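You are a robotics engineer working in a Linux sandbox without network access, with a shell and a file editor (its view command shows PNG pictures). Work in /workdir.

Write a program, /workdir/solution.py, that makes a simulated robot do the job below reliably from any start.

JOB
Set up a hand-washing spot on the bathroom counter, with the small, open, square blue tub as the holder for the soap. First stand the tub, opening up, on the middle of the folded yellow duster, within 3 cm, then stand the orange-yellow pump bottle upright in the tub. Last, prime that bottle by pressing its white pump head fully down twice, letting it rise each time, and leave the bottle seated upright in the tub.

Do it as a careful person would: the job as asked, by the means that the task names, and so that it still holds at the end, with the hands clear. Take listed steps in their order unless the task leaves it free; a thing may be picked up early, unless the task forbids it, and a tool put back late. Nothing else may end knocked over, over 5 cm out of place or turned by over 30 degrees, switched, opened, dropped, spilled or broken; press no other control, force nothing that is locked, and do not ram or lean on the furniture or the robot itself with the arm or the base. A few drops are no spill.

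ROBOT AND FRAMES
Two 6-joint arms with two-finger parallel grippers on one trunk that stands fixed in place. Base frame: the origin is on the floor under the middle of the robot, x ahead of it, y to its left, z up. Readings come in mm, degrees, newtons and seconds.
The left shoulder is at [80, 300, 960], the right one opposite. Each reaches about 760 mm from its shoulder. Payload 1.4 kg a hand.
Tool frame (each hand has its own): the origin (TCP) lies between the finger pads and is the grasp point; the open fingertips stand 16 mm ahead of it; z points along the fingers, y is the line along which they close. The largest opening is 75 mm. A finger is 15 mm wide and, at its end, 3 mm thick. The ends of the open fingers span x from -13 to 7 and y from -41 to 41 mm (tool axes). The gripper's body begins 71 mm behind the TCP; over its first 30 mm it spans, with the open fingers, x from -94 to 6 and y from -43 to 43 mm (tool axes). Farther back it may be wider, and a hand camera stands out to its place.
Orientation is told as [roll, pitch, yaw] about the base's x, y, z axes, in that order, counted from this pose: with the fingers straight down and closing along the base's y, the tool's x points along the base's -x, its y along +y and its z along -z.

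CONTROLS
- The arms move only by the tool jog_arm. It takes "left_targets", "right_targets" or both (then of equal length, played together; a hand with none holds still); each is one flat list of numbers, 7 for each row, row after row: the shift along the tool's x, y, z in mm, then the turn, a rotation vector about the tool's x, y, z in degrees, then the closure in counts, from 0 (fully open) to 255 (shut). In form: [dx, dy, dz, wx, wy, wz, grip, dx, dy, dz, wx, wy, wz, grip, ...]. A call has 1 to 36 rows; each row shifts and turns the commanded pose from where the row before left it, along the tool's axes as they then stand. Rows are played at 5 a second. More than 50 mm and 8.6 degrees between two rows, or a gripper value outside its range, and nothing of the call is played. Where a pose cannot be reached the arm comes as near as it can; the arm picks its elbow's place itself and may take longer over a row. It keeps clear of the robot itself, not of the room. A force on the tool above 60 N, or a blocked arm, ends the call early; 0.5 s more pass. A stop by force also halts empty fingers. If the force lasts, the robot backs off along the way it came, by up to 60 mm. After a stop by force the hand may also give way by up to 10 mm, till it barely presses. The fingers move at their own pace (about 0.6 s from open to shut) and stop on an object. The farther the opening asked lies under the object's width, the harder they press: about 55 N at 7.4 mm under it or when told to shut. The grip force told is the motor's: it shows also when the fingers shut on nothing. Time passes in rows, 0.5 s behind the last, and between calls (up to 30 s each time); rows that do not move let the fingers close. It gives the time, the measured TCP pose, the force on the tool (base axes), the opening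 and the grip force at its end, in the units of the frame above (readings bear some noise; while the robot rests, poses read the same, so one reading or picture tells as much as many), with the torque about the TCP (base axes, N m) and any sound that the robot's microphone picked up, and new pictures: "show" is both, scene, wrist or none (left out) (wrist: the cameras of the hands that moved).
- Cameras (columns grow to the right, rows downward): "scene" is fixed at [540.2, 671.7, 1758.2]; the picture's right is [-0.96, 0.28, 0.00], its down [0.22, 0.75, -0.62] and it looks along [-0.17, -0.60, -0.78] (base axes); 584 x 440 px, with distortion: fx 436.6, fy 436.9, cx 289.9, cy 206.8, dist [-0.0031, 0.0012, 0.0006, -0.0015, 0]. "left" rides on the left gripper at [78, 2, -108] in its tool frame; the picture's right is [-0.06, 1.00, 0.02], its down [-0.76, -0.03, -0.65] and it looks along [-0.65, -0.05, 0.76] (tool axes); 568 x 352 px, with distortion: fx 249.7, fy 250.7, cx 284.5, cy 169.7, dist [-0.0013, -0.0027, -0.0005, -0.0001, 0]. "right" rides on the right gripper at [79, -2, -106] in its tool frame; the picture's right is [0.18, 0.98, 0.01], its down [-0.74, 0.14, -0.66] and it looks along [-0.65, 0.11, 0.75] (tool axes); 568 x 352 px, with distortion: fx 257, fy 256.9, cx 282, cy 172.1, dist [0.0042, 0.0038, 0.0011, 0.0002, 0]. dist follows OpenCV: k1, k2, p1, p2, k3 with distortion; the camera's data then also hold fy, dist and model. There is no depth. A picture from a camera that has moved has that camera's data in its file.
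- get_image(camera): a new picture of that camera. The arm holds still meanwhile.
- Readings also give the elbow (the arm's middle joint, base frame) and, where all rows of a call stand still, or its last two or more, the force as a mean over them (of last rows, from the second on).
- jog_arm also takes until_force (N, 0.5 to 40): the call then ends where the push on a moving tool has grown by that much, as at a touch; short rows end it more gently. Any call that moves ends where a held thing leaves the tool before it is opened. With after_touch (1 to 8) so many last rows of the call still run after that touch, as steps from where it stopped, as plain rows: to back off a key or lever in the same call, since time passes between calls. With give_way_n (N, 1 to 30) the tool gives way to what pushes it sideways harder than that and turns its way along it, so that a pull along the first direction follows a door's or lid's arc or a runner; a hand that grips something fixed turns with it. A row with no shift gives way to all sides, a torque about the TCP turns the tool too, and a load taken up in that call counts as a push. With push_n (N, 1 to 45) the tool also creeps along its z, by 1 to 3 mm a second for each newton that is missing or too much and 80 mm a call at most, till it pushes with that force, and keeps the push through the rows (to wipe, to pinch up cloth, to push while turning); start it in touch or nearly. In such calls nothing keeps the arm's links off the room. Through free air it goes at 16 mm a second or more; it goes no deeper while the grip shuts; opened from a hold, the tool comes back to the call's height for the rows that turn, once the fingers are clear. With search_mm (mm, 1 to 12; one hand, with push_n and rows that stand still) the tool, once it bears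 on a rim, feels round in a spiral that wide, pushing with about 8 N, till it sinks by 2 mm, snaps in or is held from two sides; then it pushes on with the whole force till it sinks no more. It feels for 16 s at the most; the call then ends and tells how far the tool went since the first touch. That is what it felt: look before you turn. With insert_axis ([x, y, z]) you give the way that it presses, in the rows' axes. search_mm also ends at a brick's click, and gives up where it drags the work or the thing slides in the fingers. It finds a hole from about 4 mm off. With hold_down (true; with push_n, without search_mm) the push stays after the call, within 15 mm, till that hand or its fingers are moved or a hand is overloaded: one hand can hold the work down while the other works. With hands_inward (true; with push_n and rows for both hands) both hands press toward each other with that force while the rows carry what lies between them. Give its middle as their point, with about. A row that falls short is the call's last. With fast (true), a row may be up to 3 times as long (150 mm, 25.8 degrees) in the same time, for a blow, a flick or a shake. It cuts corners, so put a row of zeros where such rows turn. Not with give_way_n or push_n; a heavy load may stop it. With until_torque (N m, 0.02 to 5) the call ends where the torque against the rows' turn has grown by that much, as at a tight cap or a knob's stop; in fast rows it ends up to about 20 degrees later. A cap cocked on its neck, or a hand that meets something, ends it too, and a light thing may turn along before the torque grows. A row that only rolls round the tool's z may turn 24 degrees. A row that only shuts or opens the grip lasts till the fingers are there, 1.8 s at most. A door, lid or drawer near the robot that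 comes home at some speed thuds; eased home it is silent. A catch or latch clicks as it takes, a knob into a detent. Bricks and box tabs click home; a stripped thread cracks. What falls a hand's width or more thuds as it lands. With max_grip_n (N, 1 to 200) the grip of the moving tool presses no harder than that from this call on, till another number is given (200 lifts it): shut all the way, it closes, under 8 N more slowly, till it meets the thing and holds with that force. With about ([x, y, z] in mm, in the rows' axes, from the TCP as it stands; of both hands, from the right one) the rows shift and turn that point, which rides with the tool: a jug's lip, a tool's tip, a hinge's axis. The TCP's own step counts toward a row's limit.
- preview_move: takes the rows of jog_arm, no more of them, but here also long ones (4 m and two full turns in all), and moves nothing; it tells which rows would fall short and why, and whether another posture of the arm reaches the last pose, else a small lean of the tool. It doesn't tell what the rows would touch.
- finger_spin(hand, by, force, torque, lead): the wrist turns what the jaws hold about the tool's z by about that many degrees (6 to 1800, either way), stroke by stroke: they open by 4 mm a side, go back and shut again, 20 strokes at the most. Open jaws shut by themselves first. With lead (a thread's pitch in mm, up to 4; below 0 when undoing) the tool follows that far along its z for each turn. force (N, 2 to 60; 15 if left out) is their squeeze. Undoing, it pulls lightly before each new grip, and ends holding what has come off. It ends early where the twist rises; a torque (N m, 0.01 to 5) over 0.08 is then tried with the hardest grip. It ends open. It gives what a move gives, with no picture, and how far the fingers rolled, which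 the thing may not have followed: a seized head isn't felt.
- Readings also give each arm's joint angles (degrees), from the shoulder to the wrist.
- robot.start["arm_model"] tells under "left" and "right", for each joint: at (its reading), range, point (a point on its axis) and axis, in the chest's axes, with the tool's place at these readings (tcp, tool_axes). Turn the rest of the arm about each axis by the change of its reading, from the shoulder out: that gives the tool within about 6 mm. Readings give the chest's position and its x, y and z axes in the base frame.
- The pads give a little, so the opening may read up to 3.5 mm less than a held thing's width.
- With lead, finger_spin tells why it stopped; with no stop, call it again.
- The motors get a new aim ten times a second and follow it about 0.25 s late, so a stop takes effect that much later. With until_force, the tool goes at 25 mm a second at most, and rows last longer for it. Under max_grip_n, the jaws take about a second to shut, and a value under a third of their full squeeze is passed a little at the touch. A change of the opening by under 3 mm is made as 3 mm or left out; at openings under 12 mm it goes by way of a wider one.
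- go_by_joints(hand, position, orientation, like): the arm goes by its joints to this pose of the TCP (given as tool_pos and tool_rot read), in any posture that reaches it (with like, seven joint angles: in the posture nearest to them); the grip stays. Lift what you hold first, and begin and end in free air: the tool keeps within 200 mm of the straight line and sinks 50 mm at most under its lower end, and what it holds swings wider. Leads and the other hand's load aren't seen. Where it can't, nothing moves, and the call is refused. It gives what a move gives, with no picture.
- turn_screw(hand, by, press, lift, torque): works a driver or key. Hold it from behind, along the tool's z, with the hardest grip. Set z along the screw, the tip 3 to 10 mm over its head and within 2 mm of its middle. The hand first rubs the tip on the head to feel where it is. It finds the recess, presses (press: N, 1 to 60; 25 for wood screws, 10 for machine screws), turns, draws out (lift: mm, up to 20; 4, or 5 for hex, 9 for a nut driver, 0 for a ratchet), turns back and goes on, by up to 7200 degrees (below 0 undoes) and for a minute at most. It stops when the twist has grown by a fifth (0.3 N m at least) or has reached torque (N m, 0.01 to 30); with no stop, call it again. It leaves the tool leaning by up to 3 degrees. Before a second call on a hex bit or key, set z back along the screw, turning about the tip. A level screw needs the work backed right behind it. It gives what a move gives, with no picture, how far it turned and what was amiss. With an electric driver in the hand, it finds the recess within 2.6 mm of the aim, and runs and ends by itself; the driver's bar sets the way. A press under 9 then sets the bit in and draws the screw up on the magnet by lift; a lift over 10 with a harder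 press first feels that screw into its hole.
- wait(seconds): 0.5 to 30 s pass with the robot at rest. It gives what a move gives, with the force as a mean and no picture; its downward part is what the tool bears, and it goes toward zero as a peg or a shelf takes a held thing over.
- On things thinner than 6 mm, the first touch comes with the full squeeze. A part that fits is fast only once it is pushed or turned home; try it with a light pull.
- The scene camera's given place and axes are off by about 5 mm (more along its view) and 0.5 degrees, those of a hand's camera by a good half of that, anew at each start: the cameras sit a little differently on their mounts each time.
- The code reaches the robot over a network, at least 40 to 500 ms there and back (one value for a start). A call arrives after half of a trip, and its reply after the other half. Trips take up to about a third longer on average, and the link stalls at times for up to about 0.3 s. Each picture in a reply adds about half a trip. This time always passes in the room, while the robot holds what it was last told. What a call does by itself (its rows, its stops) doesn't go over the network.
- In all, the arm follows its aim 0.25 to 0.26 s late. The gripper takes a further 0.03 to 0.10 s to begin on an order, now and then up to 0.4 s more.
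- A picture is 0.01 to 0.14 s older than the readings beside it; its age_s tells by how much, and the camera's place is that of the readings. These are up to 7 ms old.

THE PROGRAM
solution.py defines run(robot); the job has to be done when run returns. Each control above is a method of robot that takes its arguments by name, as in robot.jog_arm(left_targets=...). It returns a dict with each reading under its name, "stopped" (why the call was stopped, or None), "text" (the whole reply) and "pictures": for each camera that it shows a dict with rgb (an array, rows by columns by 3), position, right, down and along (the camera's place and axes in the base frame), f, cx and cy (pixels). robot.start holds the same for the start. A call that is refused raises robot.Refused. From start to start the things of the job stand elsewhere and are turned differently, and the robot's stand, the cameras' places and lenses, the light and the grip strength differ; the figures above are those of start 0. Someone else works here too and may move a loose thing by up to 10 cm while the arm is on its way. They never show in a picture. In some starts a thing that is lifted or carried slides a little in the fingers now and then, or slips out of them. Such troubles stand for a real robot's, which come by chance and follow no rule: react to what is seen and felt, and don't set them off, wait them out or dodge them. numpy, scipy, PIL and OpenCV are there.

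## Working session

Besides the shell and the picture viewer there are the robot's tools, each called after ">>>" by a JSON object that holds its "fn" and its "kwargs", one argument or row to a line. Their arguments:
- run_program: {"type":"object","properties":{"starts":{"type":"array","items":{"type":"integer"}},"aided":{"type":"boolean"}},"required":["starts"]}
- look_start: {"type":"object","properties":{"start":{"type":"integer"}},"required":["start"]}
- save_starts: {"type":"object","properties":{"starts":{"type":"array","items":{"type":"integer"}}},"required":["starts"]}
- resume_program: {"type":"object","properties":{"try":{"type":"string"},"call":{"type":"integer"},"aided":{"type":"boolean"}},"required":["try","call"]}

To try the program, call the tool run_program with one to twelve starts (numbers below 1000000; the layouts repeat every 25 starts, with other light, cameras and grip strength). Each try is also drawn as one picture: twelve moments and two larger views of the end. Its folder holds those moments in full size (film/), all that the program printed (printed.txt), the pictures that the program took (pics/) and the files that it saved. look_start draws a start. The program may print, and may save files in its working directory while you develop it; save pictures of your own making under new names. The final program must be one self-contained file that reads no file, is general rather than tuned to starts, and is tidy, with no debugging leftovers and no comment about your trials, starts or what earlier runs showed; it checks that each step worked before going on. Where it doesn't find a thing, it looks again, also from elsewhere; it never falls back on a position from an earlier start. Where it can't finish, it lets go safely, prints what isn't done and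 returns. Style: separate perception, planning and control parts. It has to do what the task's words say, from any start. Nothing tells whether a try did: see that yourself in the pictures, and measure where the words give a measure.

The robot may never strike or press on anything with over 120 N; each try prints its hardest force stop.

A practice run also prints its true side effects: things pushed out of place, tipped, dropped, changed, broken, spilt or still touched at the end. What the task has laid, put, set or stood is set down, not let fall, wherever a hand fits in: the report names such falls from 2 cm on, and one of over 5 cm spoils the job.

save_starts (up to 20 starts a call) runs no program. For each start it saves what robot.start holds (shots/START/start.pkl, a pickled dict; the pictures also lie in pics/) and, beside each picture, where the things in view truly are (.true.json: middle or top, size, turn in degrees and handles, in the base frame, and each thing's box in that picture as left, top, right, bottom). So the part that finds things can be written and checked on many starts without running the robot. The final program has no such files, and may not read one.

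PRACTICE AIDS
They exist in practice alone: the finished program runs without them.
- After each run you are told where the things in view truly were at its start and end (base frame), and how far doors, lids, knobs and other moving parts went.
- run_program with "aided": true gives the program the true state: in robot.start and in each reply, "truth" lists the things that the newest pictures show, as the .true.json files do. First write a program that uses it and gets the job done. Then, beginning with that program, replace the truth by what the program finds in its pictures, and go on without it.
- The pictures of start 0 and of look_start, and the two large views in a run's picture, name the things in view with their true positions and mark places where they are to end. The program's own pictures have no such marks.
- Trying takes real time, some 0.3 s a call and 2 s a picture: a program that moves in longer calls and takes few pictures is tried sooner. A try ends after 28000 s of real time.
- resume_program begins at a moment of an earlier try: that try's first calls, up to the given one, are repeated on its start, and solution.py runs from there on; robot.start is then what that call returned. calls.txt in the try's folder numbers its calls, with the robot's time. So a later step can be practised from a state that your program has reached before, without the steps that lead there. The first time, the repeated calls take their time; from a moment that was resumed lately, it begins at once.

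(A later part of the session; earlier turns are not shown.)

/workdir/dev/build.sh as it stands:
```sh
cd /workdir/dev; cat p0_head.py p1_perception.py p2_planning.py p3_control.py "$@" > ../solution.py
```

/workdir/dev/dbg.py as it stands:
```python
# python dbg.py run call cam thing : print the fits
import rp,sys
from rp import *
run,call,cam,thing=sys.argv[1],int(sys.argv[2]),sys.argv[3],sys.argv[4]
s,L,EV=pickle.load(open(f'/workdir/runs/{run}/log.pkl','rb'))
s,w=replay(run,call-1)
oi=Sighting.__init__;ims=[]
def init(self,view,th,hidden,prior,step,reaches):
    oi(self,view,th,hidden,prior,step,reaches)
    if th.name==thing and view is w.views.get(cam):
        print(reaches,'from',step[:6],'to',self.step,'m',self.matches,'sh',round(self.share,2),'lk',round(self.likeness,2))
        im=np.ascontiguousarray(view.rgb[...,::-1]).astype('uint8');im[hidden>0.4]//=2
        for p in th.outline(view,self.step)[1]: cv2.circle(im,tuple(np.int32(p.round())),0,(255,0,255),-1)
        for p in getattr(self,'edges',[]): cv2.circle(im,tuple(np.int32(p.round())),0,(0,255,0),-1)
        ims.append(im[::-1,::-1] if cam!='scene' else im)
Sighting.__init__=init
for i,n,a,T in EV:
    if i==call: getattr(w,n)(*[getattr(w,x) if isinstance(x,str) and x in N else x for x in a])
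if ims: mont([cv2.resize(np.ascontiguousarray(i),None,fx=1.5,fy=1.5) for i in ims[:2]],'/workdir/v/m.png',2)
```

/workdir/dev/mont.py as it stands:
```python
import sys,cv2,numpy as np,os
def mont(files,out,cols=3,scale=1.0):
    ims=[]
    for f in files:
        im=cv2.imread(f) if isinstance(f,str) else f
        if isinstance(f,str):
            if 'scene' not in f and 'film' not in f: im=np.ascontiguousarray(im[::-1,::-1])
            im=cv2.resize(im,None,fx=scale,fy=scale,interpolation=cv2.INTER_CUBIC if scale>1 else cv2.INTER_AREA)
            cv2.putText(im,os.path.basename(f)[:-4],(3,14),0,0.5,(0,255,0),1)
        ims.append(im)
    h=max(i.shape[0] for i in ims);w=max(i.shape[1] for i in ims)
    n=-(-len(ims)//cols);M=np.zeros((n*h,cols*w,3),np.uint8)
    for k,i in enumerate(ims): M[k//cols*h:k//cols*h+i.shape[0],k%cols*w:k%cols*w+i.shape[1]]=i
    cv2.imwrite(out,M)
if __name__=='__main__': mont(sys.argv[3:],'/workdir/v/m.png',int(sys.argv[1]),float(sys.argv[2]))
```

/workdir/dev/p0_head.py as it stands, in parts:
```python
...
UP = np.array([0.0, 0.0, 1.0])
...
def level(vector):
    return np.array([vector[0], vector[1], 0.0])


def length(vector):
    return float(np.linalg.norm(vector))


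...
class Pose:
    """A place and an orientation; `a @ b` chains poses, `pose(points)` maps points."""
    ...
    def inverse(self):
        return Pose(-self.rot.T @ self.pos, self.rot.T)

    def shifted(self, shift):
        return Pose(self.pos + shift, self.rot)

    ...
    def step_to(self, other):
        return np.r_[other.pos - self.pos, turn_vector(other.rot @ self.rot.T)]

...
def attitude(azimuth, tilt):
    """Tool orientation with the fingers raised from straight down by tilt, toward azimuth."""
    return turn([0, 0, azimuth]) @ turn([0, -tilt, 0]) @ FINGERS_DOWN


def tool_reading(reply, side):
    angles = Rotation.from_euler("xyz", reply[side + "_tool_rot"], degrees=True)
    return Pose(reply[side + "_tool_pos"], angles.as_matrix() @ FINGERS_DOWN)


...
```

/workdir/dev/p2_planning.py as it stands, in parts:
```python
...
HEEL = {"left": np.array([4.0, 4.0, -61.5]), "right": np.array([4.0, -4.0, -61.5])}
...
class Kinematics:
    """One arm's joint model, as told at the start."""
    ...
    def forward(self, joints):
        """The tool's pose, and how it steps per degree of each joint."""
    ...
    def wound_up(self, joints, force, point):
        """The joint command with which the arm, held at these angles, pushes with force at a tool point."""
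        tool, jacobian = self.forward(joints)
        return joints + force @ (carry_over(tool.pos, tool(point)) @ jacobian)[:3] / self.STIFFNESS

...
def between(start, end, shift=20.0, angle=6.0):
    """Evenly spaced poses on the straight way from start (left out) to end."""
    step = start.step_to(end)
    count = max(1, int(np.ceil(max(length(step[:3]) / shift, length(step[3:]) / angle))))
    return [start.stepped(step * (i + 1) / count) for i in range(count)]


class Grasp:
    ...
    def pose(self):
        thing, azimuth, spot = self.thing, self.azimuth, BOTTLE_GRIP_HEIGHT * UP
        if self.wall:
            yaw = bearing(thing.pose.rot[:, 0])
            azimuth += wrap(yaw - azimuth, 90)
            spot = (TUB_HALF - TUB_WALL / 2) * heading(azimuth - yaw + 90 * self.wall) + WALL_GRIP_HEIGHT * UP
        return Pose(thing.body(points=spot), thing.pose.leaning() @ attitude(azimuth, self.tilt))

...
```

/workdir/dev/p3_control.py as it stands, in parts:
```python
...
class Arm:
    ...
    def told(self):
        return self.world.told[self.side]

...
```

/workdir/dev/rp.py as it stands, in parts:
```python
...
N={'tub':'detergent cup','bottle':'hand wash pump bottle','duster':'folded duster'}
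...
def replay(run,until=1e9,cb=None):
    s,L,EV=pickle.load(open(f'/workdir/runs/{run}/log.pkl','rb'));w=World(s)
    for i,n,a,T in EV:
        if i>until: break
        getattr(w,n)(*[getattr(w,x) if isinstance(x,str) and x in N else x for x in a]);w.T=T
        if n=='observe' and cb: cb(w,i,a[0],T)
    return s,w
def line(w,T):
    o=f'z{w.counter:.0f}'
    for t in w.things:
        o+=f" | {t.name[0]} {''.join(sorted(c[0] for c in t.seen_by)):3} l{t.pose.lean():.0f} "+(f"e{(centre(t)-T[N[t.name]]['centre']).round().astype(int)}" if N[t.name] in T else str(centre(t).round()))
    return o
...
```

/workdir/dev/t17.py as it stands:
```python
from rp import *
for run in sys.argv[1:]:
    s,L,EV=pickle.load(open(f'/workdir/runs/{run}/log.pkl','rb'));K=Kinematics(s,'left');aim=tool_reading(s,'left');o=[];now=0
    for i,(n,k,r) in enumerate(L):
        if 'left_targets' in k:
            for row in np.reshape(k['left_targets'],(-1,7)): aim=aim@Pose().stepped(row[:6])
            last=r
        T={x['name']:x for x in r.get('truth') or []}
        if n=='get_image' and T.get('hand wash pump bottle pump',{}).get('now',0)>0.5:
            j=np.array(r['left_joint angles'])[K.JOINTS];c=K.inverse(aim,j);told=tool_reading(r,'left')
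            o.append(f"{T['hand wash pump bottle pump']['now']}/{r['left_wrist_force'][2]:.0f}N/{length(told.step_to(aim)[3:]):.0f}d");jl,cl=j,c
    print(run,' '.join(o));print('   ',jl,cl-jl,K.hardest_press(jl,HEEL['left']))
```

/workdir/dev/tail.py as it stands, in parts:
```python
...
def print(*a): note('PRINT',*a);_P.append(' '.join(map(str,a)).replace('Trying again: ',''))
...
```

```bash
cd /workdir/dev && sed -i "s/^            j=np.array(r\[/            r=last;j=np.array(r[/" t17.py && python t17.py 013_start9 013_start27 013_start14 013_start11 013_start26
```

```text
013_start9 2.2/11N/8d 3.7/11N/11d 5.5/18N/13d 6.8/22N/17d 8.1/26N/19d 9.9/32N/22d 11.5/32N/25d 12.0/40N/29d 12.0/41N/31d 0.6/6N/6d 2.6/10N/9d 3.9/15N/12d 5.6/20N/15d 6.6/21N/18d 7.8/25N/21d 9.7/28N/24d 11.6/37N/28d 12.0/39N/33d
    [-4.  27.5 70.3 52.9 89.3 -2.4] [ 0.1 12.1  9.  11.3 -1.9  1.2] 41
013_start27 2.3/10N/9d 3.8/16N/12d 5.7/20N/16d 6.6/22N/19d 8.1/27N/22d 9.7/29N/25d 11.2/33N/29d 12.0/36N/31d 0.8/4N/6d 2.6/14N/9d 3.7/16N/13d 5.3/19N/16d 6.8/22N/19d 8.0/26N/22d 10.0/33N/26d 11.9/36N/31d
    [ 6.7 16.2 87.8 42.6 92.3  5.2] [-0.2 10.   8.  12.6 -1.7  0.7] 38
013_start14 1.6/5N/6d 3.6/8N/9d 5.6/16N/12d 7.6/17N/16d 9.3/21N/19d 10.7/24N/21d 12.0/31N/25d 12.0/35N/29d 1.3/8N/6d 3.5/11N/8d 5.6/12N/12d 7.3/17N/14d 9.4/22N/17d 10.8/25N/20d 12.0/30N/24d 12.0/36N/27d
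    [-1.4 19.4 83.5 48.1 92.   0.1] [ 0.1  9.4  7.8  9.6 -1.7  1. ] 43
013_start11 5.8/6N/7d 11.4/9N/12d 12.0/14N/17d 12.0/17N/22d 5.4/8N/7d 11.7/12N/11d 12.0/15N/16d 12.0/17N/21d
    [ 0.8 43.9 46.6 49.  88.2  0.5] [-0.   7.   5.2  8.4 -0.5  0.7] 30
013_start26 1.3/4N/5d 3.6/10N/8d 6.2/12N/11d 9.2/19N/15d 10.9/22N/17d 12.0/25N/20d 12.0/27N/24d 1.3/5N/5d 4.0/9N/8d 6.9/15N/11d 8.9/16N/14d 11.1/23N/17d 12.0/26N/19d 12.0/32N/23d
    [-3.3 32.5 64.8 57.  87.1 -2. ] [-0.1  9.2  6.7  6.7 -1.   0.7] 44
```

```bash
cd /workdir/runs && grep -l "push_n" 00*/calls.txt; grep -h "push_n\|insert" 00[5-9]*/calls.txt | cut -c1-160 | head -12; for r in 006 007 008 009; do echo == $r; grep -h -i "block" $r*/printed.txt | cut -c1-260 | head -3; done; cd ../dev; cat mkx.py x_tail.py; grep -n "touched" ../runs/013_start11/notes.txt
```

```text
== 006
slow36 130.2 tip [26.8 -5.9 -4.6] rot [-2.2 -8.5  0.4] f [-1.5, -0.1, 2.0] now -0.0 [485.0, 147.0, 965.0] 0 dq [ 0.  12.1 11.7 39.2  2.8 -1. ] stopped in row 35 (left hand): the arm was blocked (hand on something 
== 007
updown 126.0 tip [27.4 -4.4 -4.8] rot [-2.2 -8.4  0.7] f [-0.2, -0.3, 4.1] now -0.0 [493.0, 150.0, 965.0] 0 dq [ 0.3  6.4  2.6 26.7  1.1 -0.6] stopped in row 14 (left hand): the arm was blocked (hand on something 
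== 008
40 147.2 tip [15.1  3.   4.4] rot [ 0.7 -7.7  0.6] f [-1.8, 1.3, 2.5] now -0.0 [499.0, 150.0, 965.0] 0 dq [ 0.3 14.   9.5 19.5 -0.9  0.9] stopped in row 3 (left hand): the arm was blocked (hand on something o
== 009
import pickle,sys
s,L=pickle.load(open('../runs/005_start4/log.pkl','rb'))
S={k:s[k] for k in('arm_model','chest position','chest axes')}
open('x_tail.py','w').write(f'S={S!r}\n'+'''
np.set_printoptions(precision=1, suppress=True, linewidth=250)
class X:
    def __init__(s,robot):
        s.robot=robot;s.K=Kinematics(S,'left');s.touch=s.aim=tool_reading(robot.start,'left');s.r=robot.start;s.g=255
    def play(s,aims,tag='',**o):
        rows=[];last=s.aim
        for a in aims: rows+=[*Pose().step_to(last.inverse()@a).tolist(),s.g];last=a
        r=s.r=s.robot.jog_arm(left_targets=rows,show='wrist',**o);s.aim=last;s.told=tool_reading(r,'left')
        T={x['name']:x for x in r['truth']};q=np.array(r['left_joint angles'])[s.K.JOINTS];qa=s.K.inverse(s.aim,q)
        b=T.get('hand wash pump bottle',{})
        print(tag,r['time_s'],'tip',s.told(FINGERTIP)-s.touch(FINGERTIP),'rot',s.touch.step_to(s.told)[3:],'f',r['left_wrist_force'],'now',T.get('hand wash pump bottle pump',{}).get('now'),b.get('centre'),b.get('tilt'),'dq',None if qa is None else qa-q,(r['stopped'] or '')[:70])
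        if r['stopped']: s.aim=s.told
        return r
    def wound(s,F,dz,pose=None,pt=FINGERTIP): return s.K.forward(s.K.wound_up(s.K.inverse((pose or s.touch).shifted(-dz*UP)),-F*UP,pt))[0]
'''+open(sys.argv[1]).read())
S={'arm_model': {'left': {'at': [0.15, 7.45, 0.0, 117.51, 55.97, 90.28, -0.28], 'range': [[-148.0, 173.0], [-88.0, 118.0], [0.0, 0.0], [2.0, 175.0], [-88.0, 88.0], [2.0, 178.0], [-118.0, 118.0]], 'point': [[60.0, 300.0, -40.9], [80.0, 299.9, 0.0], [80.0, 299.9, 0.0], [114.2, 299.8, 261.8], [349.4, 299.2, 170.6], [387.7, 299.1, 95.9], [347.6, 299.4, 61.3]], 'axis': [[0.0, 0.0, -1.0], [0.0026, 1.0, 0.0], [0.0, 0.0, 0.0], [0.0026, 1.0, 0.0], [0.0026, 1.0, 0.0], [0.9999, -0.0026, -0.0162], [0.0162, -0.0049, 0.9999]], 'slides': [False, False, False, False, False, False, False], 'tcp': [301.5, 300.4, -69.0], 'tool_axes': [[-0.9998, 0.0074, 0.0162], [0.0075, 1.0, 0.0048], [-0.0162, 0.0049, -0.9999]]}, 'right': {'at': [-0.35, 8.0, 0.0, 118.4, 53.68, 89.71, -0.25], 'range': [[-148.0, 173.0], [-88.0, 118.0], [0.0, 0.0], [2.0, 175.0], [-88.0, 88.0], [2.0, 178.0], [-118.0, 118.0]], 'point': [[60.0, -300.0, -40.9], [80.0, -300.1, 0.0], [80.0, -300.1, 0.0], [116.7, -300.3, 261.4], [349.5, -301.7, 164.3], [388.9, -302.0, 90.3], [349.4, -301.6, 55.0]], 'axis': [[0.0, 0.0, 1.0], [0.006, 1.0, 0.0], [0.0, 0.0, 0.0], [0.006, 1.0, 0.0], [0.006, 1.0, 0.0], [-1.0, 0.006, 0.0014], [-0.0014, 0.005, -1.0]], 'slides': [False, False, False, False, False, False, False], 'tcp': [305.2, -300.8, -75.9], 'tool_axes': [[-1.0, 0.0017, 0.0014], [0.0017, 1.0, 0.005], [-0.0014, 0.005, -1.0]]}}, 'chest position': [-0.0, 0.0, 960.0], 'chest axes': [[1.0, 0.0, 0.0], [0.0, 1.0, 0.0], [0.0, 0.0, 1.0]]}

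np.set_printoptions(precision=1, suppress=True, linewidth=250)
class X:
    def __init__(s,robot):
        s.robot=robot;s.K=Kinematics(S,'left');s.touch=s.aim=tool_reading(robot.start,'left');s.r=robot.start;s.g=255
    def play(s,aims,tag='',**o):
        rows=[];last=s.aim
        for a in aims: rows+=[*Pose().step_to(last.inverse()@a).tolist(),s.g];last=a
        r=s.r=s.robot.jog_arm(left_targets=rows,show='wrist',**o);s.aim=last;s.told=tool_reading(r,'left')
        T={x['name']:x for x in r['truth']};q=np.array(r['left_joint angles'])[s.K.JOINTS];qa=s.K.inverse(s.aim,q)
        b=T.get('hand wash pump bottle',{})
        print(tag,r['time_s'],'tip',s.told(FINGERTIP)-s.touch(FINGERTIP),'rot',s.touch.step_to(s.told)[3:],'f',r['left_wrist_force'],'now',T.get('hand wash pump bottle pump',{}).get('now'),b.get('centre'),b.get('tilt'),'dq',None if qa is None else qa-q,(r['stopped'] or '')[:70])
        if r['stopped']: s.aim=s.told
        return r
    def wound(s,F,dz,pose=None,pt=FINGERTIP): return s.K.forward(s.K.wound_up(s.K.inverse((pose or s.touch).shifted(-dz*UP)),-F*UP,pt))[0]
import pickle
def run(robot):
    x=X(robot);K=x.K;out=[]
    import builtins;pr=builtins.print;globals()['print']=lambda *a:0
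    head=x.touch(FINGERTIP)+[0,-4,0];az=K.azimuth(head);h=heading(az)
    R=turn(np.cross(UP,h)*12)@x.touch.rot
    pt=np.array([6,0,-71.])
    P=Pose(head-R@pt,R)
    x.play(between(x.aim,x.aim.shifted(25*UP),8),'up');x.g=0
    x.play([x.aim]*3+between(x.aim,P.shifted(40*UP-35*h),10,3),'open')
    for d in range(-30,36,5):
        x.play(between(x.aim,x.aim.shifted(25*UP),10,3)+between(x.aim.shifted(25*UP),P.shifted(28*UP+d*h),8,3))
        for n in range(25):
            z=x.told(pt)[2]-P(pt)[2]
            a=x.wound(3,0,P.shifted(d*h+(z-2)*UP),pt);r=x.play(between(x.aim,a,8,3))
            if z-(x.told(pt)[2]-P(pt)[2])<0.7: break
        T={t['name']:t for t in r['truth']};p=T['hand wash pump bottle pump']
        rel=x.told(pt)-p['handles'][0]
        pr(d,n,'along %.1f up %.1f'%(rel@h,rel[2]),p['now'],T['hand wash pump bottle']['tilt']);out.append(r)
    pickle.dump(out,open('probe.pkl','wb'))
109:[137]   touched
168:[197]   touched
```

```bash
cd /workdir/dev && cat > mkx.py <<'EOF'
import pickle,sys
s,L,EV=pickle.load(open(f'../runs/{sys.argv[2]}/log.pkl','rb'))
S={k:s[k] for k in('arm_model','chest position','chest axes')}
open('x_tail.py','w').write(f'S={S!r}\n'+'''
np.set_printoptions(precision=1, suppress=True, linewidth=250)
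PT=HEEL['left']
class X:
    def __init__(s,robot):
        s.robot=robot;s.K=Kinematics(S,'left');s.told=s.touch=s.aim=tool_reading(robot.start,'left');s.r=robot.start;s.g=0
    def play(s,aims,tag='',**o):
        rows=[];last=s.aim
        for a in aims: rows+=[*Pose().step_to(last.inverse()@a).tolist(),s.g];last=a
        try: r=s.r=s.robot.jog_arm(left_targets=rows,show='wrist',**o)
        except s.robot.Refused as e: print(tag,e);return
        s.aim=last;s.told=tool_reading(r,'left')
        T={x['name']:x for x in r['truth']};b=T.get('hand wash pump bottle',{})
        print(tag,r['time_s'],s.told(PT)-s.touch(PT),'rot %.1f err %.0f'%(s.touch.step_to(s.told)[4],length(s.told.step_to(s.aim)[3:])),r['left_wrist_force'],T.get('hand wash pump bottle pump',{}).get('now'),b.get('tilt'),(r['stopped'] or '')[:250])
        if r['stopped']: s.aim=s.told
        return r
    def wound(s,F,dz): return s.K.forward(s.K.wound_up(s.K.inverse(s.touch.shifted(-dz*UP)),-F*UP,PT))[0]
'''+open(sys.argv[1]).read())
EOF
cat > x1.py <<'EOF'
def run(robot):
    x=X(robot)
    x.play(between(x.aim,x.wound(26,18),8,3),26)
    for F in (30,34,38,42,46):
        if x.play([x.wound(F,x.touch(PT)[2]-x.told(PT)[2])],F)['stopped']: break
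    x.play(between(x.aim,x.touch,40,8),'back')
    for F in (20,45,45):
        x.play([x.aim]*8,f'push{F}',push_n=F,insert_axis=(-UP@x.aim.rot).tolist())
EOF
python mkx.py x1.py 013_start11 && sh build.sh x_tail.py
```

```text
(no output)
```

>>> {"fn": "resume_program", "kwargs": {
  "try": "013_start11",
  "call": 136,
  "aided": true
}}

```text
start 11: the program ran to its end; ended at 179 s after 7 calls; force stops 0; side effects: hand wash pump bottle pump is still touched; picture: runs/014_start11/film.png
truly, at the start (base frame, mm): detergent cup middle [481.0, -303.0, 905.0], turned -8.0 degrees; folded duster middle [573.0, 282.0, 888.0]; hand wash pump bottle middle [602.0, 25.0, 946.0], turned -131.0 degrees; hand wash pump bottle pump middle [598.0, 29.0, 1042.0], slid to -0.0 (shut 0.0, open 12.0); spectacles middle [706.0, 207.0, 899.0], turned -97.0 degrees; dental retainer middle [748.0, 357.0, 882.0], turned 0.0 degrees; rinsing cup middle [671.0, -173.0, 915.0], turned 47.0 degrees; tablet middle [643.0, -99.0, 884.0], turned -62.0 degrees; ultrasonic cleaner start button middle [757.0, 156.0, 925.0], slid to -0.0 (shut 0.0, open 3.0); silver bangle middle [704.0, 61.0, 882.0], turned -7.0 degrees; toothbrush middle [733.0, 516.0, 885.0], turned -99.0 degrees; pill dish middle [644.0, -84.0, 883.0], turned 46.0 degrees; tablet middle [658.0, -81.0, 884.0], turned 154.0 degrees; counter top right drawer middle [569.0, -582.0, 709.0], slid to 0.0 (shut 0.0, open 391.0); ultraviolet steriliser start button middle [805.0, 422.0, 910.0], slid to -0.0 (shut 0.0, open 3.0); toothbrush middle [767.0, 522.0, 885.0], turned -95.0 degrees
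truly, at the end (base frame, mm): detergent cup middle [572.0, 288.0, 916.0], turned 89.0 degrees; folded duster middle [572.0, 282.0, 886.0]; hand wash pump bottle middle [592.0, 285.0, 962.0], turned -106.0 degrees; washer cup top [571.0, 288.0, 892.0], turned 89.0 degrees; hand wash pump bottle pump middle [604.0, 286.0, 1045.0], slid to 12.0 (shut 0.0, open 12.0); spectacles middle [706.0, 207.0, 899.0], turned -97.0 degrees; dental retainer middle [748.0, 357.0, 882.0], turned 0.0 degrees; ultrasonic cleaner lid middle [849.0, 201.0, 987.0], turned to -0.0 degrees (shut 0.0, open 98.0); ultrasonic cleaner middle [824.0, 204.0, 930.0], turned -97.0 degrees; ultraviolet steriliser start button middle [805.0, 422.0, 910.0], slid to -0.0 (shut 0.0, open 3.0); toothbrush middle [733.0, 516.0, 885.0], turned -99.0 degrees; ultraviolet steriliser cord middle [941.0, 358.0, 919.0]; toothbrush middle [767.0, 522.0, 885.0], turned -95.0 degrees; ultraviolet steriliser middle [860.0, 502.0, 900.0], turned -97.0 degrees; steriliser lid middle [879.0, 499.0, 927.0], turned to -0.0 degrees (shut 0.0, open 100.0); ultrasonic cleaner cord middle [909.0, 57.0, 921.0]
truly, parts that move: hand wash pump bottle pump slides from 0 (shut) to 12 (open) mm: -0 at the start, -0 to 12 on the way, 12 at the end; ultrasonic cleaner start button slides from 0 (shut) to 3 (open) mm: -0 at the start, -0 to -0 on the way, -0 at the end; counter top right drawer slides from 0 (shut) to 391 (open) mm: 0 at the start, 0 to 0 on the way, 0 at the end; ultraviolet steriliser start button slides from 0 (shut) to 3 (open) mm: -0 at the start, -0 to -0 on the way, -0 at the end; straightener jaw turns from 0 (shut) to 10 (open) degrees: -0 at the start, -0 to -0 on the way, -0 at the end; facial steamer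 switch slides from 0 (shut) to 12 (open) mm: 0 at the start, 0 to 0 on the way, 0 at the end; ultrasonic cleaner lid turns from 0 (shut) to 98 (open) degrees: -0 at the start, -0 to -0 on the way, -0 at the end; steriliser lid turns from 0 (shut) to 100 (open) degrees: -0 at the start, -0 to -0 on the way, -0 at the end
26 166.4 [ -3.2   2.4 -28.1] rot 1.8 err 27 [2.3, 0.1, 24.7] 12.0 1 
30 167.6 [ -1.3   1.4 -31.8] rot 0.5 err 33 [4.9, 0.2, 30.8] 12.0 1 
34 169.2 [10.5  3.3 -6.5] rot -6.8 err 44 [-5.6, 0.6, 2.8] 1.8 1 stopped in row 1 (left hand): the arm was blocked (hand on something outside); the commanded pose is now the measured one
back 170.5 [-3.4  1.3 -4.7] rot 2.1 err 2 [-9.3, 0.2, -1.2] 1.7 4 
push20 173.0 [  7.6   1.8 -16.5] rot -5.7 err 6 [5.3, 0.3, 10.3] 10.0 0 
push45 175.7 [ 20.1   2.1 -21.4] rot -14.5 err 15 [3.7, 0.3, 15.8] 12.0 4 
push45 178.2 [ 38.    1.8 -27.3] rot -23.9 err 24 [1.8, 0.4, 19.9] 12.0 12
```

```bash
cd /workdir/dev && cat > x1.py <<'EOF'
def run(robot):
    x=X(robot)
    for o in (dict(fast=True),dict(give_way_n=30),dict(push_n=1)):
        print(o)
        x.play(between(x.aim,x.wound(28,22),8,3),28)
        for F in (32,36,40,44):
            if 'push_n' in o: o=dict(push_n=F,insert_axis=(-UP@x.aim.rot).tolist())
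            r=x.play(between(x.aim,x.wound(F,x.touch(PT)[2]-x.told(PT)[2]),8,3),F,**o)
            if r is None or r['stopped']: break
        x.play(between(x.aim,x.touch,12,3),'back',fast=True)
EOF
python mkx.py x1.py 013_start11 && sh build.sh x_tail.py
```

```text
(no output)
```

>>> {"fn": "resume_program", "kwargs": {
  "try": "013_start11",
  "call": 136,
  "aided": true
}}

```text
start 11: the program ran to its end; ended at 192 s after 10 calls; force stops 0; side effects: hand wash pump bottle pump is still touched; picture: runs/015_start11/film.png
truly, at the start (base frame, mm): detergent cup middle [481.0, -303.0, 905.0], turned -8.0 degrees; folded duster middle [573.0, 282.0, 888.0]; hand wash pump bottle middle [602.0, 25.0, 946.0], turned -131.0 degrees; hand wash pump bottle pump middle [598.0, 29.0, 1042.0], slid to -0.0 (shut 0.0, open 12.0); spectacles middle [706.0, 207.0, 899.0], turned -97.0 degrees; dental retainer middle [748.0, 357.0, 882.0], turned 0.0 degrees; rinsing cup middle [671.0, -173.0, 915.0], turned 47.0 degrees; tablet middle [643.0, -99.0, 884.0], turned -62.0 degrees; ultrasonic cleaner start button middle [757.0, 156.0, 925.0], slid to -0.0 (shut 0.0, open 3.0); silver bangle middle [704.0, 61.0, 882.0], turned -7.0 degrees; toothbrush middle [733.0, 516.0, 885.0], turned -99.0 degrees; pill dish middle [644.0, -84.0, 883.0], turned 46.0 degrees; tablet middle [658.0, -81.0, 884.0], turned 154.0 degrees; counter top right drawer middle [569.0, -582.0, 709.0], slid to 0.0 (shut 0.0, open 391.0); ultraviolet steriliser start button middle [805.0, 422.0, 910.0], slid to -0.0 (shut 0.0, open 3.0); toothbrush middle [767.0, 522.0, 885.0], turned -95.0 degrees
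truly, at the end (base frame, mm): detergent cup middle [572.0, 286.0, 917.0], turned 89.0 degrees; folded duster middle [573.0, 282.0, 886.0]; hand wash pump bottle middle [579.0, 281.0, 962.0], turned -104.0 degrees; washer cup top [572.0, 287.0, 894.0], turned 89.0 degrees; hand wash pump bottle pump middle [573.0, 281.0, 1057.0], slid to 0.1 (shut 0.0, open 12.0); spectacles middle [706.0, 207.0, 899.0], turned -97.0 degrees; dental retainer middle [748.0, 357.0, 882.0], turned 0.0 degrees; ultrasonic cleaner start button middle [757.0, 156.0, 925.0], slid to -0.0 (shut 0.0, open 3.0); ultrasonic cleaner lid middle [849.0, 201.0, 987.0], turned to -0.0 degrees (shut 0.0, open 98.0); ultrasonic cleaner middle [824.0, 204.0, 930.0], turned -97.0 degrees; ultraviolet steriliser start button middle [805.0, 422.0, 910.0], slid to -0.0 (shut 0.0, open 3.0); silver bangle middle [704.0, 61.0, 882.0], turned -7.0 degrees; toothbrush middle [733.0, 516.0, 885.0], turned -99.0 degrees; toothbrush middle [767.0, 522.0, 885.0], turned -95.0 degrees; ultraviolet steriliser middle [860.0, 502.0, 900.0], turned -97.0 degrees; ultraviolet steriliser cord middle [941.0, 358.0, 919.0]
truly, parts that move: hand wash pump bottle pump slides from 0 (shut) to 12 (open) mm: -0 at the start, -0 to 12 on the way, 0.1 at the end; ultrasonic cleaner start button slides from 0 (shut) to 3 (open) mm: -0 at the start, -0 to -0 on the way, -0 at the end; counter top right drawer slides from 0 (shut) to 391 (open) mm: 0 at the start, 0 to 0 on the way, 0 at the end; ultraviolet steriliser start button slides from 0 (shut) to 3 (open) mm: -0 at the start, -0 to -0 on the way, -0 at the end; ultrasonic cleaner lid turns from 0 (shut) to 98 (open) degrees: -0 at the start, -0 to -0 on the way, -0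 at the end; steriliser lid turns from 0 (shut) to 100 (open) degrees: -0 at the start, -0 to -0 on the way, -0 at the end
{'fast': True}
28 166.7 [ -2.8   1.8 -31. ] rot 1.1 err 30 [2.1, 0.3, 26.4] 12.0 1 
32 168.4 [ -1.1   2.2 -32.6] rot -0.2 err 36 [5.1, 0.0, 33.1] 12.0 1 
36 170.6 [12.9  3.3 -4.9] rot -8.2 err 48 [-5.4, 0.4, 1.5] -0.0 0 stopped in row 3 (left hand): the arm was blocked (hand on something outside); the commanded pose is now the measured one
back 172.1 [ -8.4   1.1 -11.9] rot 4.1 err 4 [-0.7, -0.2, 2.1] 1.1 8 
{'give_way_n': 30}
28 177.8 [-32.8   5.3 -38.7] rot 8.5 err 22 [0.5, 1.5, 33.6] 12.0 16 
32 180.2 [11.   6.8 -9.1] rot -10.2 err 46 [-6.8, 0.5, 0.9] 0.0 0 stopped in row 5 (left hand): the arm was blocked (hand on something outside); the commanded pose is now the measured one
back 181.9 [-10.2   3.  -12.8] rot 5.0 err 5 [-9.4, 0.6, -1.2] 1.4 6 
{'push_n': 1}
28 187.7 [-43.1   8.7 -39.7] rot 11.1 err 20 [1.3, 2.4, 38.4] 12.0 17 
32 190.1 [ -8.7   9.2 -16.4] rot -4.2 err 40 [-2.8, -0.3, 4.6] 2.1 0 stopped in row 5 (left hand): the arm was blocked (hand on something outside); the commanded pose is now the measured one
back 191.4 [ -9.9   5.3 -13.5] rot 4.7 err 5 [-12.6, 1.1, -3.4] 0.2 1
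```

```bash
cd /workdir/runs && for r in 006 007 008; do echo == $r; grep -h -i -B2 "block" $r*/printed.txt | sed 's/now.*dq/dq/; s/(left hand.*//' | cut -c1-200 | head -12; done; grep -h -B3 -i "blocked" 004*/notes.txt 005*/notes.txt 004*/printed.txt 005*/printed.txt 2>/dev/null | cut -c1-200 | head -8
```

```text
== 006
[15.3  9.7 83.1 39.3 83.   0.3]
slow36 130.2 tip [26.8 -5.9 -4.6] rot [-2.2 -8.5  0.4] f [-1.5, -0.1, 2.0] dq [ 0.  12.1 11.7 39.2  2.8 -1. ] stopped in row 35 
== 007
updown 126.0 tip [27.4 -4.4 -4.8] rot [-2.2 -8.4  0.7] f [-0.2, -0.3, 4.1] dq [ 0.3  6.4  2.6 26.7  1.1 -0.6] stopped in row 14 
== 008
32 144.0 tip [  2.8   4.2 -13. ] rot [ 2.1 -1.   0.4] f [1.7, 0.5, 31.9] dq [ 0.2 10.1  7.2 11.8 -0.7  0.5] 
36 145.4 tip [  3.9   4.4 -13.8] rot [ 2.4 -1.3  0.3] f [1.7, 0.1, 35.0] dq [ 0.1 11.3  8.4 13.1 -0.8  0.6] 
40 147.2 tip [15.1  3.   4.4] rot [ 0.7 -7.7  0.6] f [-1.8, 1.3, 2.5] dq [ 0.3 14.   9.5 19.5 -0.9  0.9] stopped in row 3 
[141] F 20 tip [ -1.6   0.6 -25.1] rot [1.  1.  0.1] vis [  2.9   0.3 147. ] f [ 0.3 -0.1 17.9] now 10.2 [497.0, 151.0, 963.0] 0 aim [ -82.1   27.8 -125.2]
[144]   see z874 | d s   [497 149 884] l0.3 e[ 2 -4 -5] L | t     [496 150 921] l2.4 e[-1 -3  3] L1 | b     [498 145 963] l0.4 e[ 0 -6  0] L1
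[144] F 24 tip [  2.1   1.4 -31. ] rot [0.9 0.3 0.3] vis [  6.8  -0.6 141. ] f [ 0.3 -1.2 21.9] now 12.0 [498.0, 151.0, 963.0] 1 aim [-104.1   34.8 -147.5]
[145] !! stopped stopped in row 4 (left hand): the arm was blocked (hand on something outside); the commanded pose is now the measured one
[145] TROUBLE in prime the left hand stopped: stopped in row 4 (left hand): the arm was blocked (hand on something outside); the commanded pose is now the measured one
--
    ~~~~~~~~^^^^^^^^^^^^^^^^^^^^^^^^^^^^^^^^^^^^^^
  File "solution.py", line 970, in play
```

```bash
cd /workdir/dev && cat > t18.py <<'EOF'
from rp import *
import json
s=pickle.load(open('../shots/0/start.pkl','rb'));K=Kinematics(s,'left');h=HEEL['left']
print([round(length(level(np.array([x for x in json.load(open(f'../shots/{i}/pics/000_scene.true.json'))['things'] if x['name']=='folded duster'][0]['centre'])-[60,300,0]))) for i in range(15)])
for r in (420,460,480,500,520,540):
  o=[]
  for elbow,up in((33,28),(22,20)):
    K.low[2]=elbow;head=np.array([60+r,300,1064.]);B=[]
    for sw in (0,20,40,60):
        best=(0,0)
        for t in range(20,70,2):
            R=attitude(sw,t);P=Pose(head-R@h,R);j=K.inverse(P)
            if j is None or K.inverse(P.shifted(up*UP),j) is None: continue
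            j=K.inverse(P.shifted(-33*UP),j)
            e=length(K.forward(j)[0].step_to(K.forward(K.wound_up(j,-35*UP,h))[0])[3:]);best=max(best,(round(35*33.5/e),t))
        B.append(best)
    o.append(B)
  print(r,o)
EOF
python t18.py
```

```text
[428, 419, 394, 421, 459, 379, 407, 463, 394, 413, 492, 513, 417, 455, 382]
420 [[(59, 20), (60, 20), (60, 22), (56, 30)], [(59, 20), (60, 20), (63, 20), (58, 28)]]
460 [[(44, 28), (43, 30), (45, 32), (44, 42)], [(49, 24), (48, 26), (49, 28), (47, 38)]]
480 [[(37, 34), (39, 34), (39, 38), (39, 52)], [(41, 30), (40, 32), (42, 34), (42, 44)]]
500 [[(34, 38), (34, 40), (34, 46), (36, 58)], [(35, 36), (37, 36), (36, 42), (37, 54)]]
520 [[(30, 44), (30, 46), (31, 52), (33, 64)], [(32, 40), (32, 42), (32, 50), (34, 62)]]
540 [[(28, 48), (28, 50), (29, 56), (0, 0)], [(29, 46), (29, 48), (30, 54), (31, 68)]]
```

```bash
cd /workdir/dev && cat > t18.py <<'EOF'
from rp import *
s=pickle.load(open('../shots/0/start.pkl','rb'));K=Kinematics(s,'left');h=HEEL['left']
for r in (460,480,500,520,540):
  o=[]
  for elbow in(33,25):
    K.low[2]=elbow;head=np.array([60+r,300,1064.-33]);best=(0,0)
    for t in range(22,70,2):
            R=attitude(0,t);P=Pose(head-R@h,R);j=K.inverse(P)
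            if j is None: continue
            e=length(K.forward(j)[0].step_to(K.forward(K.wound_up(j,-35*UP,h))[0])[3:]);best=max(best,(round(35*32.5/e),t))
    o.append(best)
  print(r,o)
EOF
python t18.py; python dbg.py 013_start11 148 left bottle
```

```text
460 [(51, 22), (51, 22)]
480 [(50, 22), (50, 22)]
500 [(41, 28), (44, 26)]
520 [(35, 34), (37, 32)]
540 [(32, 38), (32, 38)]
(30, 20, 12, 8, 5, 3, 3) from [0. 0. 0. 0. 0. 0.] to [0. 0. 0. 0. 0. 0. 0. 0. 0.] m 0 sh 0.0 lk 0.0
(5, 3, 3) from [0. 0. 0. 0. 0. 0.] to [0. 0. 0. 0. 0. 0. 0. 0. 0.] m 0 sh 0.0 lk 0.0
(30, 20, 12, 8, 5, 3, 3) from [ 76.  -42.    1.4  -0.   -0.1   0. ] to [ 76.  -42.    1.4  -0.   -0.1   0.    0.   -0.    0. ] m 0 sh 0.0 lk 0.0
```

View /workdir/v/m.png

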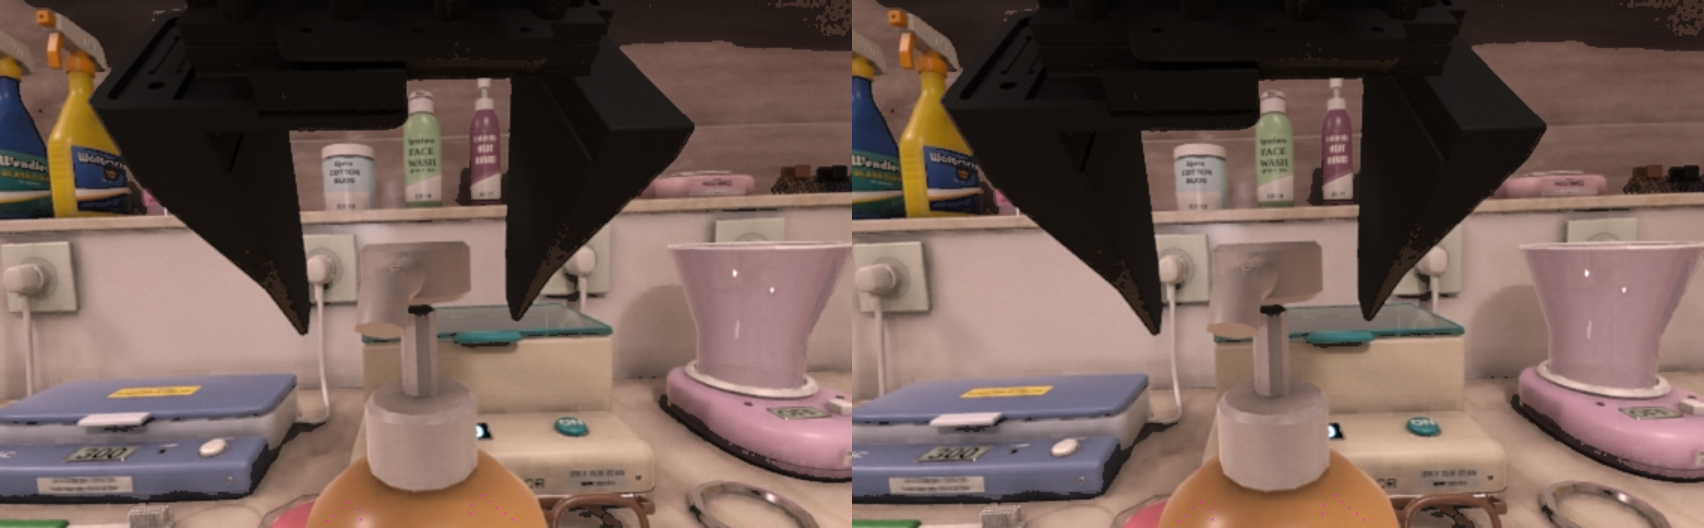

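```bash
cd /workdir/dev && cat > t19.py <<'EOF'
from rp import *
import re
for run in sys.argv[1:]:
    s,L,EV=pickle.load(open(f'/workdir/runs/{run}/log.pkl','rb'))
    a=[e[0] for e in EV if e[1]=='hold' and e[2][0]=='bottle'][-1];b=[e[0] for e in EV if e[1]=='rest' and e[2][0]=='bottle'][-1]
    print(run)
    def cb(w,i,p,T):
        if a<=i<=b+5: print('  ',i,line(w,T),'est rel',w.bottle.pose.pos-w.tub.pose.pos,'L',T[N['bottle']]['tilt'])
    replay(run,b+5,cb);T={};o=[]
    for i,(n,k,r) in enumerate(L,1):
        U={x['name']:x for x in r.get('truth') or []};T.update(U)
        if b-10<=i<=b+2 and n=='jog_arm': o.append(str((np.array(T[N['bottle']]['centre'])-T[N['tub']]['centre']).astype(int).tolist()))
    print('  ',''.join(o))
EOF
python t19.py 012_start8 013_start9 013_start12 012_start7
```

```text
012_start8
   58 z885 | d s   l0 e[ 2 -6  0] | t s   l1 e[ 3 -9  3] | b l   l0 e[ 0 -5  4] est rel [  74.7 -202.6    9.4] L 0
   62 z885 | d rs  l0 e[ 2 -6 -1] | t rs  l1 e[  8 -12   3] | b lr  l1 e[ 1 -5  0] est rel [ 2.  -1.9 83.1] L 1
   74 z883 | d ls  l0 e[ 2 -6 -2] | t ls  l1 e[  6 -10   4] | b ls  l0 e[ 2 -5  1] est rel [ 8.9 -6.6  0.3] L 3
   [6, -8, 62][9, -8, 57][8, -8, 53][8, -8, 50][8, -8, 46][9, -8, 45][11, -9, 45][10, -8, 45][13, -11, 44][13, -11, 44]
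013_start9
   95 z883 | d s   l0 e[ 6 -3 -5] | t s   l1 e[ 8 -4 -3] | b ls  l0 e[ 6 -3 -3] est rel [  57.5 -259.     8.1] L 1
   99 z882 | d rs  l0 e[ 6 -3 -5] | t rs  l1 e[ 9 -3 -4] | b lrs l0 e[ 8 -4 -4] est rel [-0.6  0.2 80.8] L 1
   112 z882 | d ls  l0 e[ 6 -3 -4] | t ls  l1 e[ 9 -2 -1] | b ls  l1 e[ 9 -2 -3] est rel [7.7 2.8 1.6] L 2
   [0, 1, 61][2, 1, 57][2, 2, 53][2, 2, 50][2, 2, 46][4, 2, 45][4, 2, 45][5, 3, 45][5, 2, 45][8, 3, 45][9, 3, 44]
013_start12
   107 z876 | d s   l0 e[ 1  2 -2] | t s   l2 e[ 3 -4  0] | b ls  l1 e[ 1  1 -2] est rel [  81.1 -176.     5.8] L 0
   111 z876 | d rs  l0 e[ 1  2 -3] | t rs  l2 e[ 2 -5  0] | b lrs l1 e[ 1  2 -2] est rel [ 1.4 -1.4 80.6] L 1
   124 z875 | d s   l0 e[ 1  1 -3] | t ls  l2 e[ 2 -3  3] | b ls  l0 e[2 0 0] est rel [ 6.6 -4.6  1.1] L 1
   [0, -6, 64][2, -7, 60][3, -6, 55][2, -6, 52][3, -6, 47][2, -6, 45][3, -6, 45][4, -7, 46][5, -6, 45][7, -8, 44][7, -8, 44]
012_start7
   61 z873 | d rs  l0 e[-1 -2 -4] | t s   l2 e[-1  3 -3] | b rs  l2 e[ 0 -1 -4] est rel [  60.4 -211.1   10.4] L 0
   65 z874 | d ls  l0 e[-1 -1 -3] | t ls  l2 e[-3  4 -3] | b rs  l2 e[ 0 -2 -4] est rel [ 3.1 -0.6 90.6] L 3
   69 z874 | d ls  l0 e[-1 -1 -3] | t l   l2 e[-4  4 -3] | b rs  l0 e[ 0 -2 -4] est rel [-1.8  3.6 70.8] L 1
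   80 z873 | d rs  l0 e[-1 -1 -3] | t r   l2 e[-13   2  -1] | b rs  l0 e[-2 -1 -4] est rel [7.3 8.1 0.7] L 1
   [-5, 10, 113][-7, 9, 56][-6, 10, 51][-6, 9, 47][-5, 10, 45][-5, 11, 45][-4, 11, 45][-5, 11, 44][-3, 12, 45][-3, 12, 45]
```

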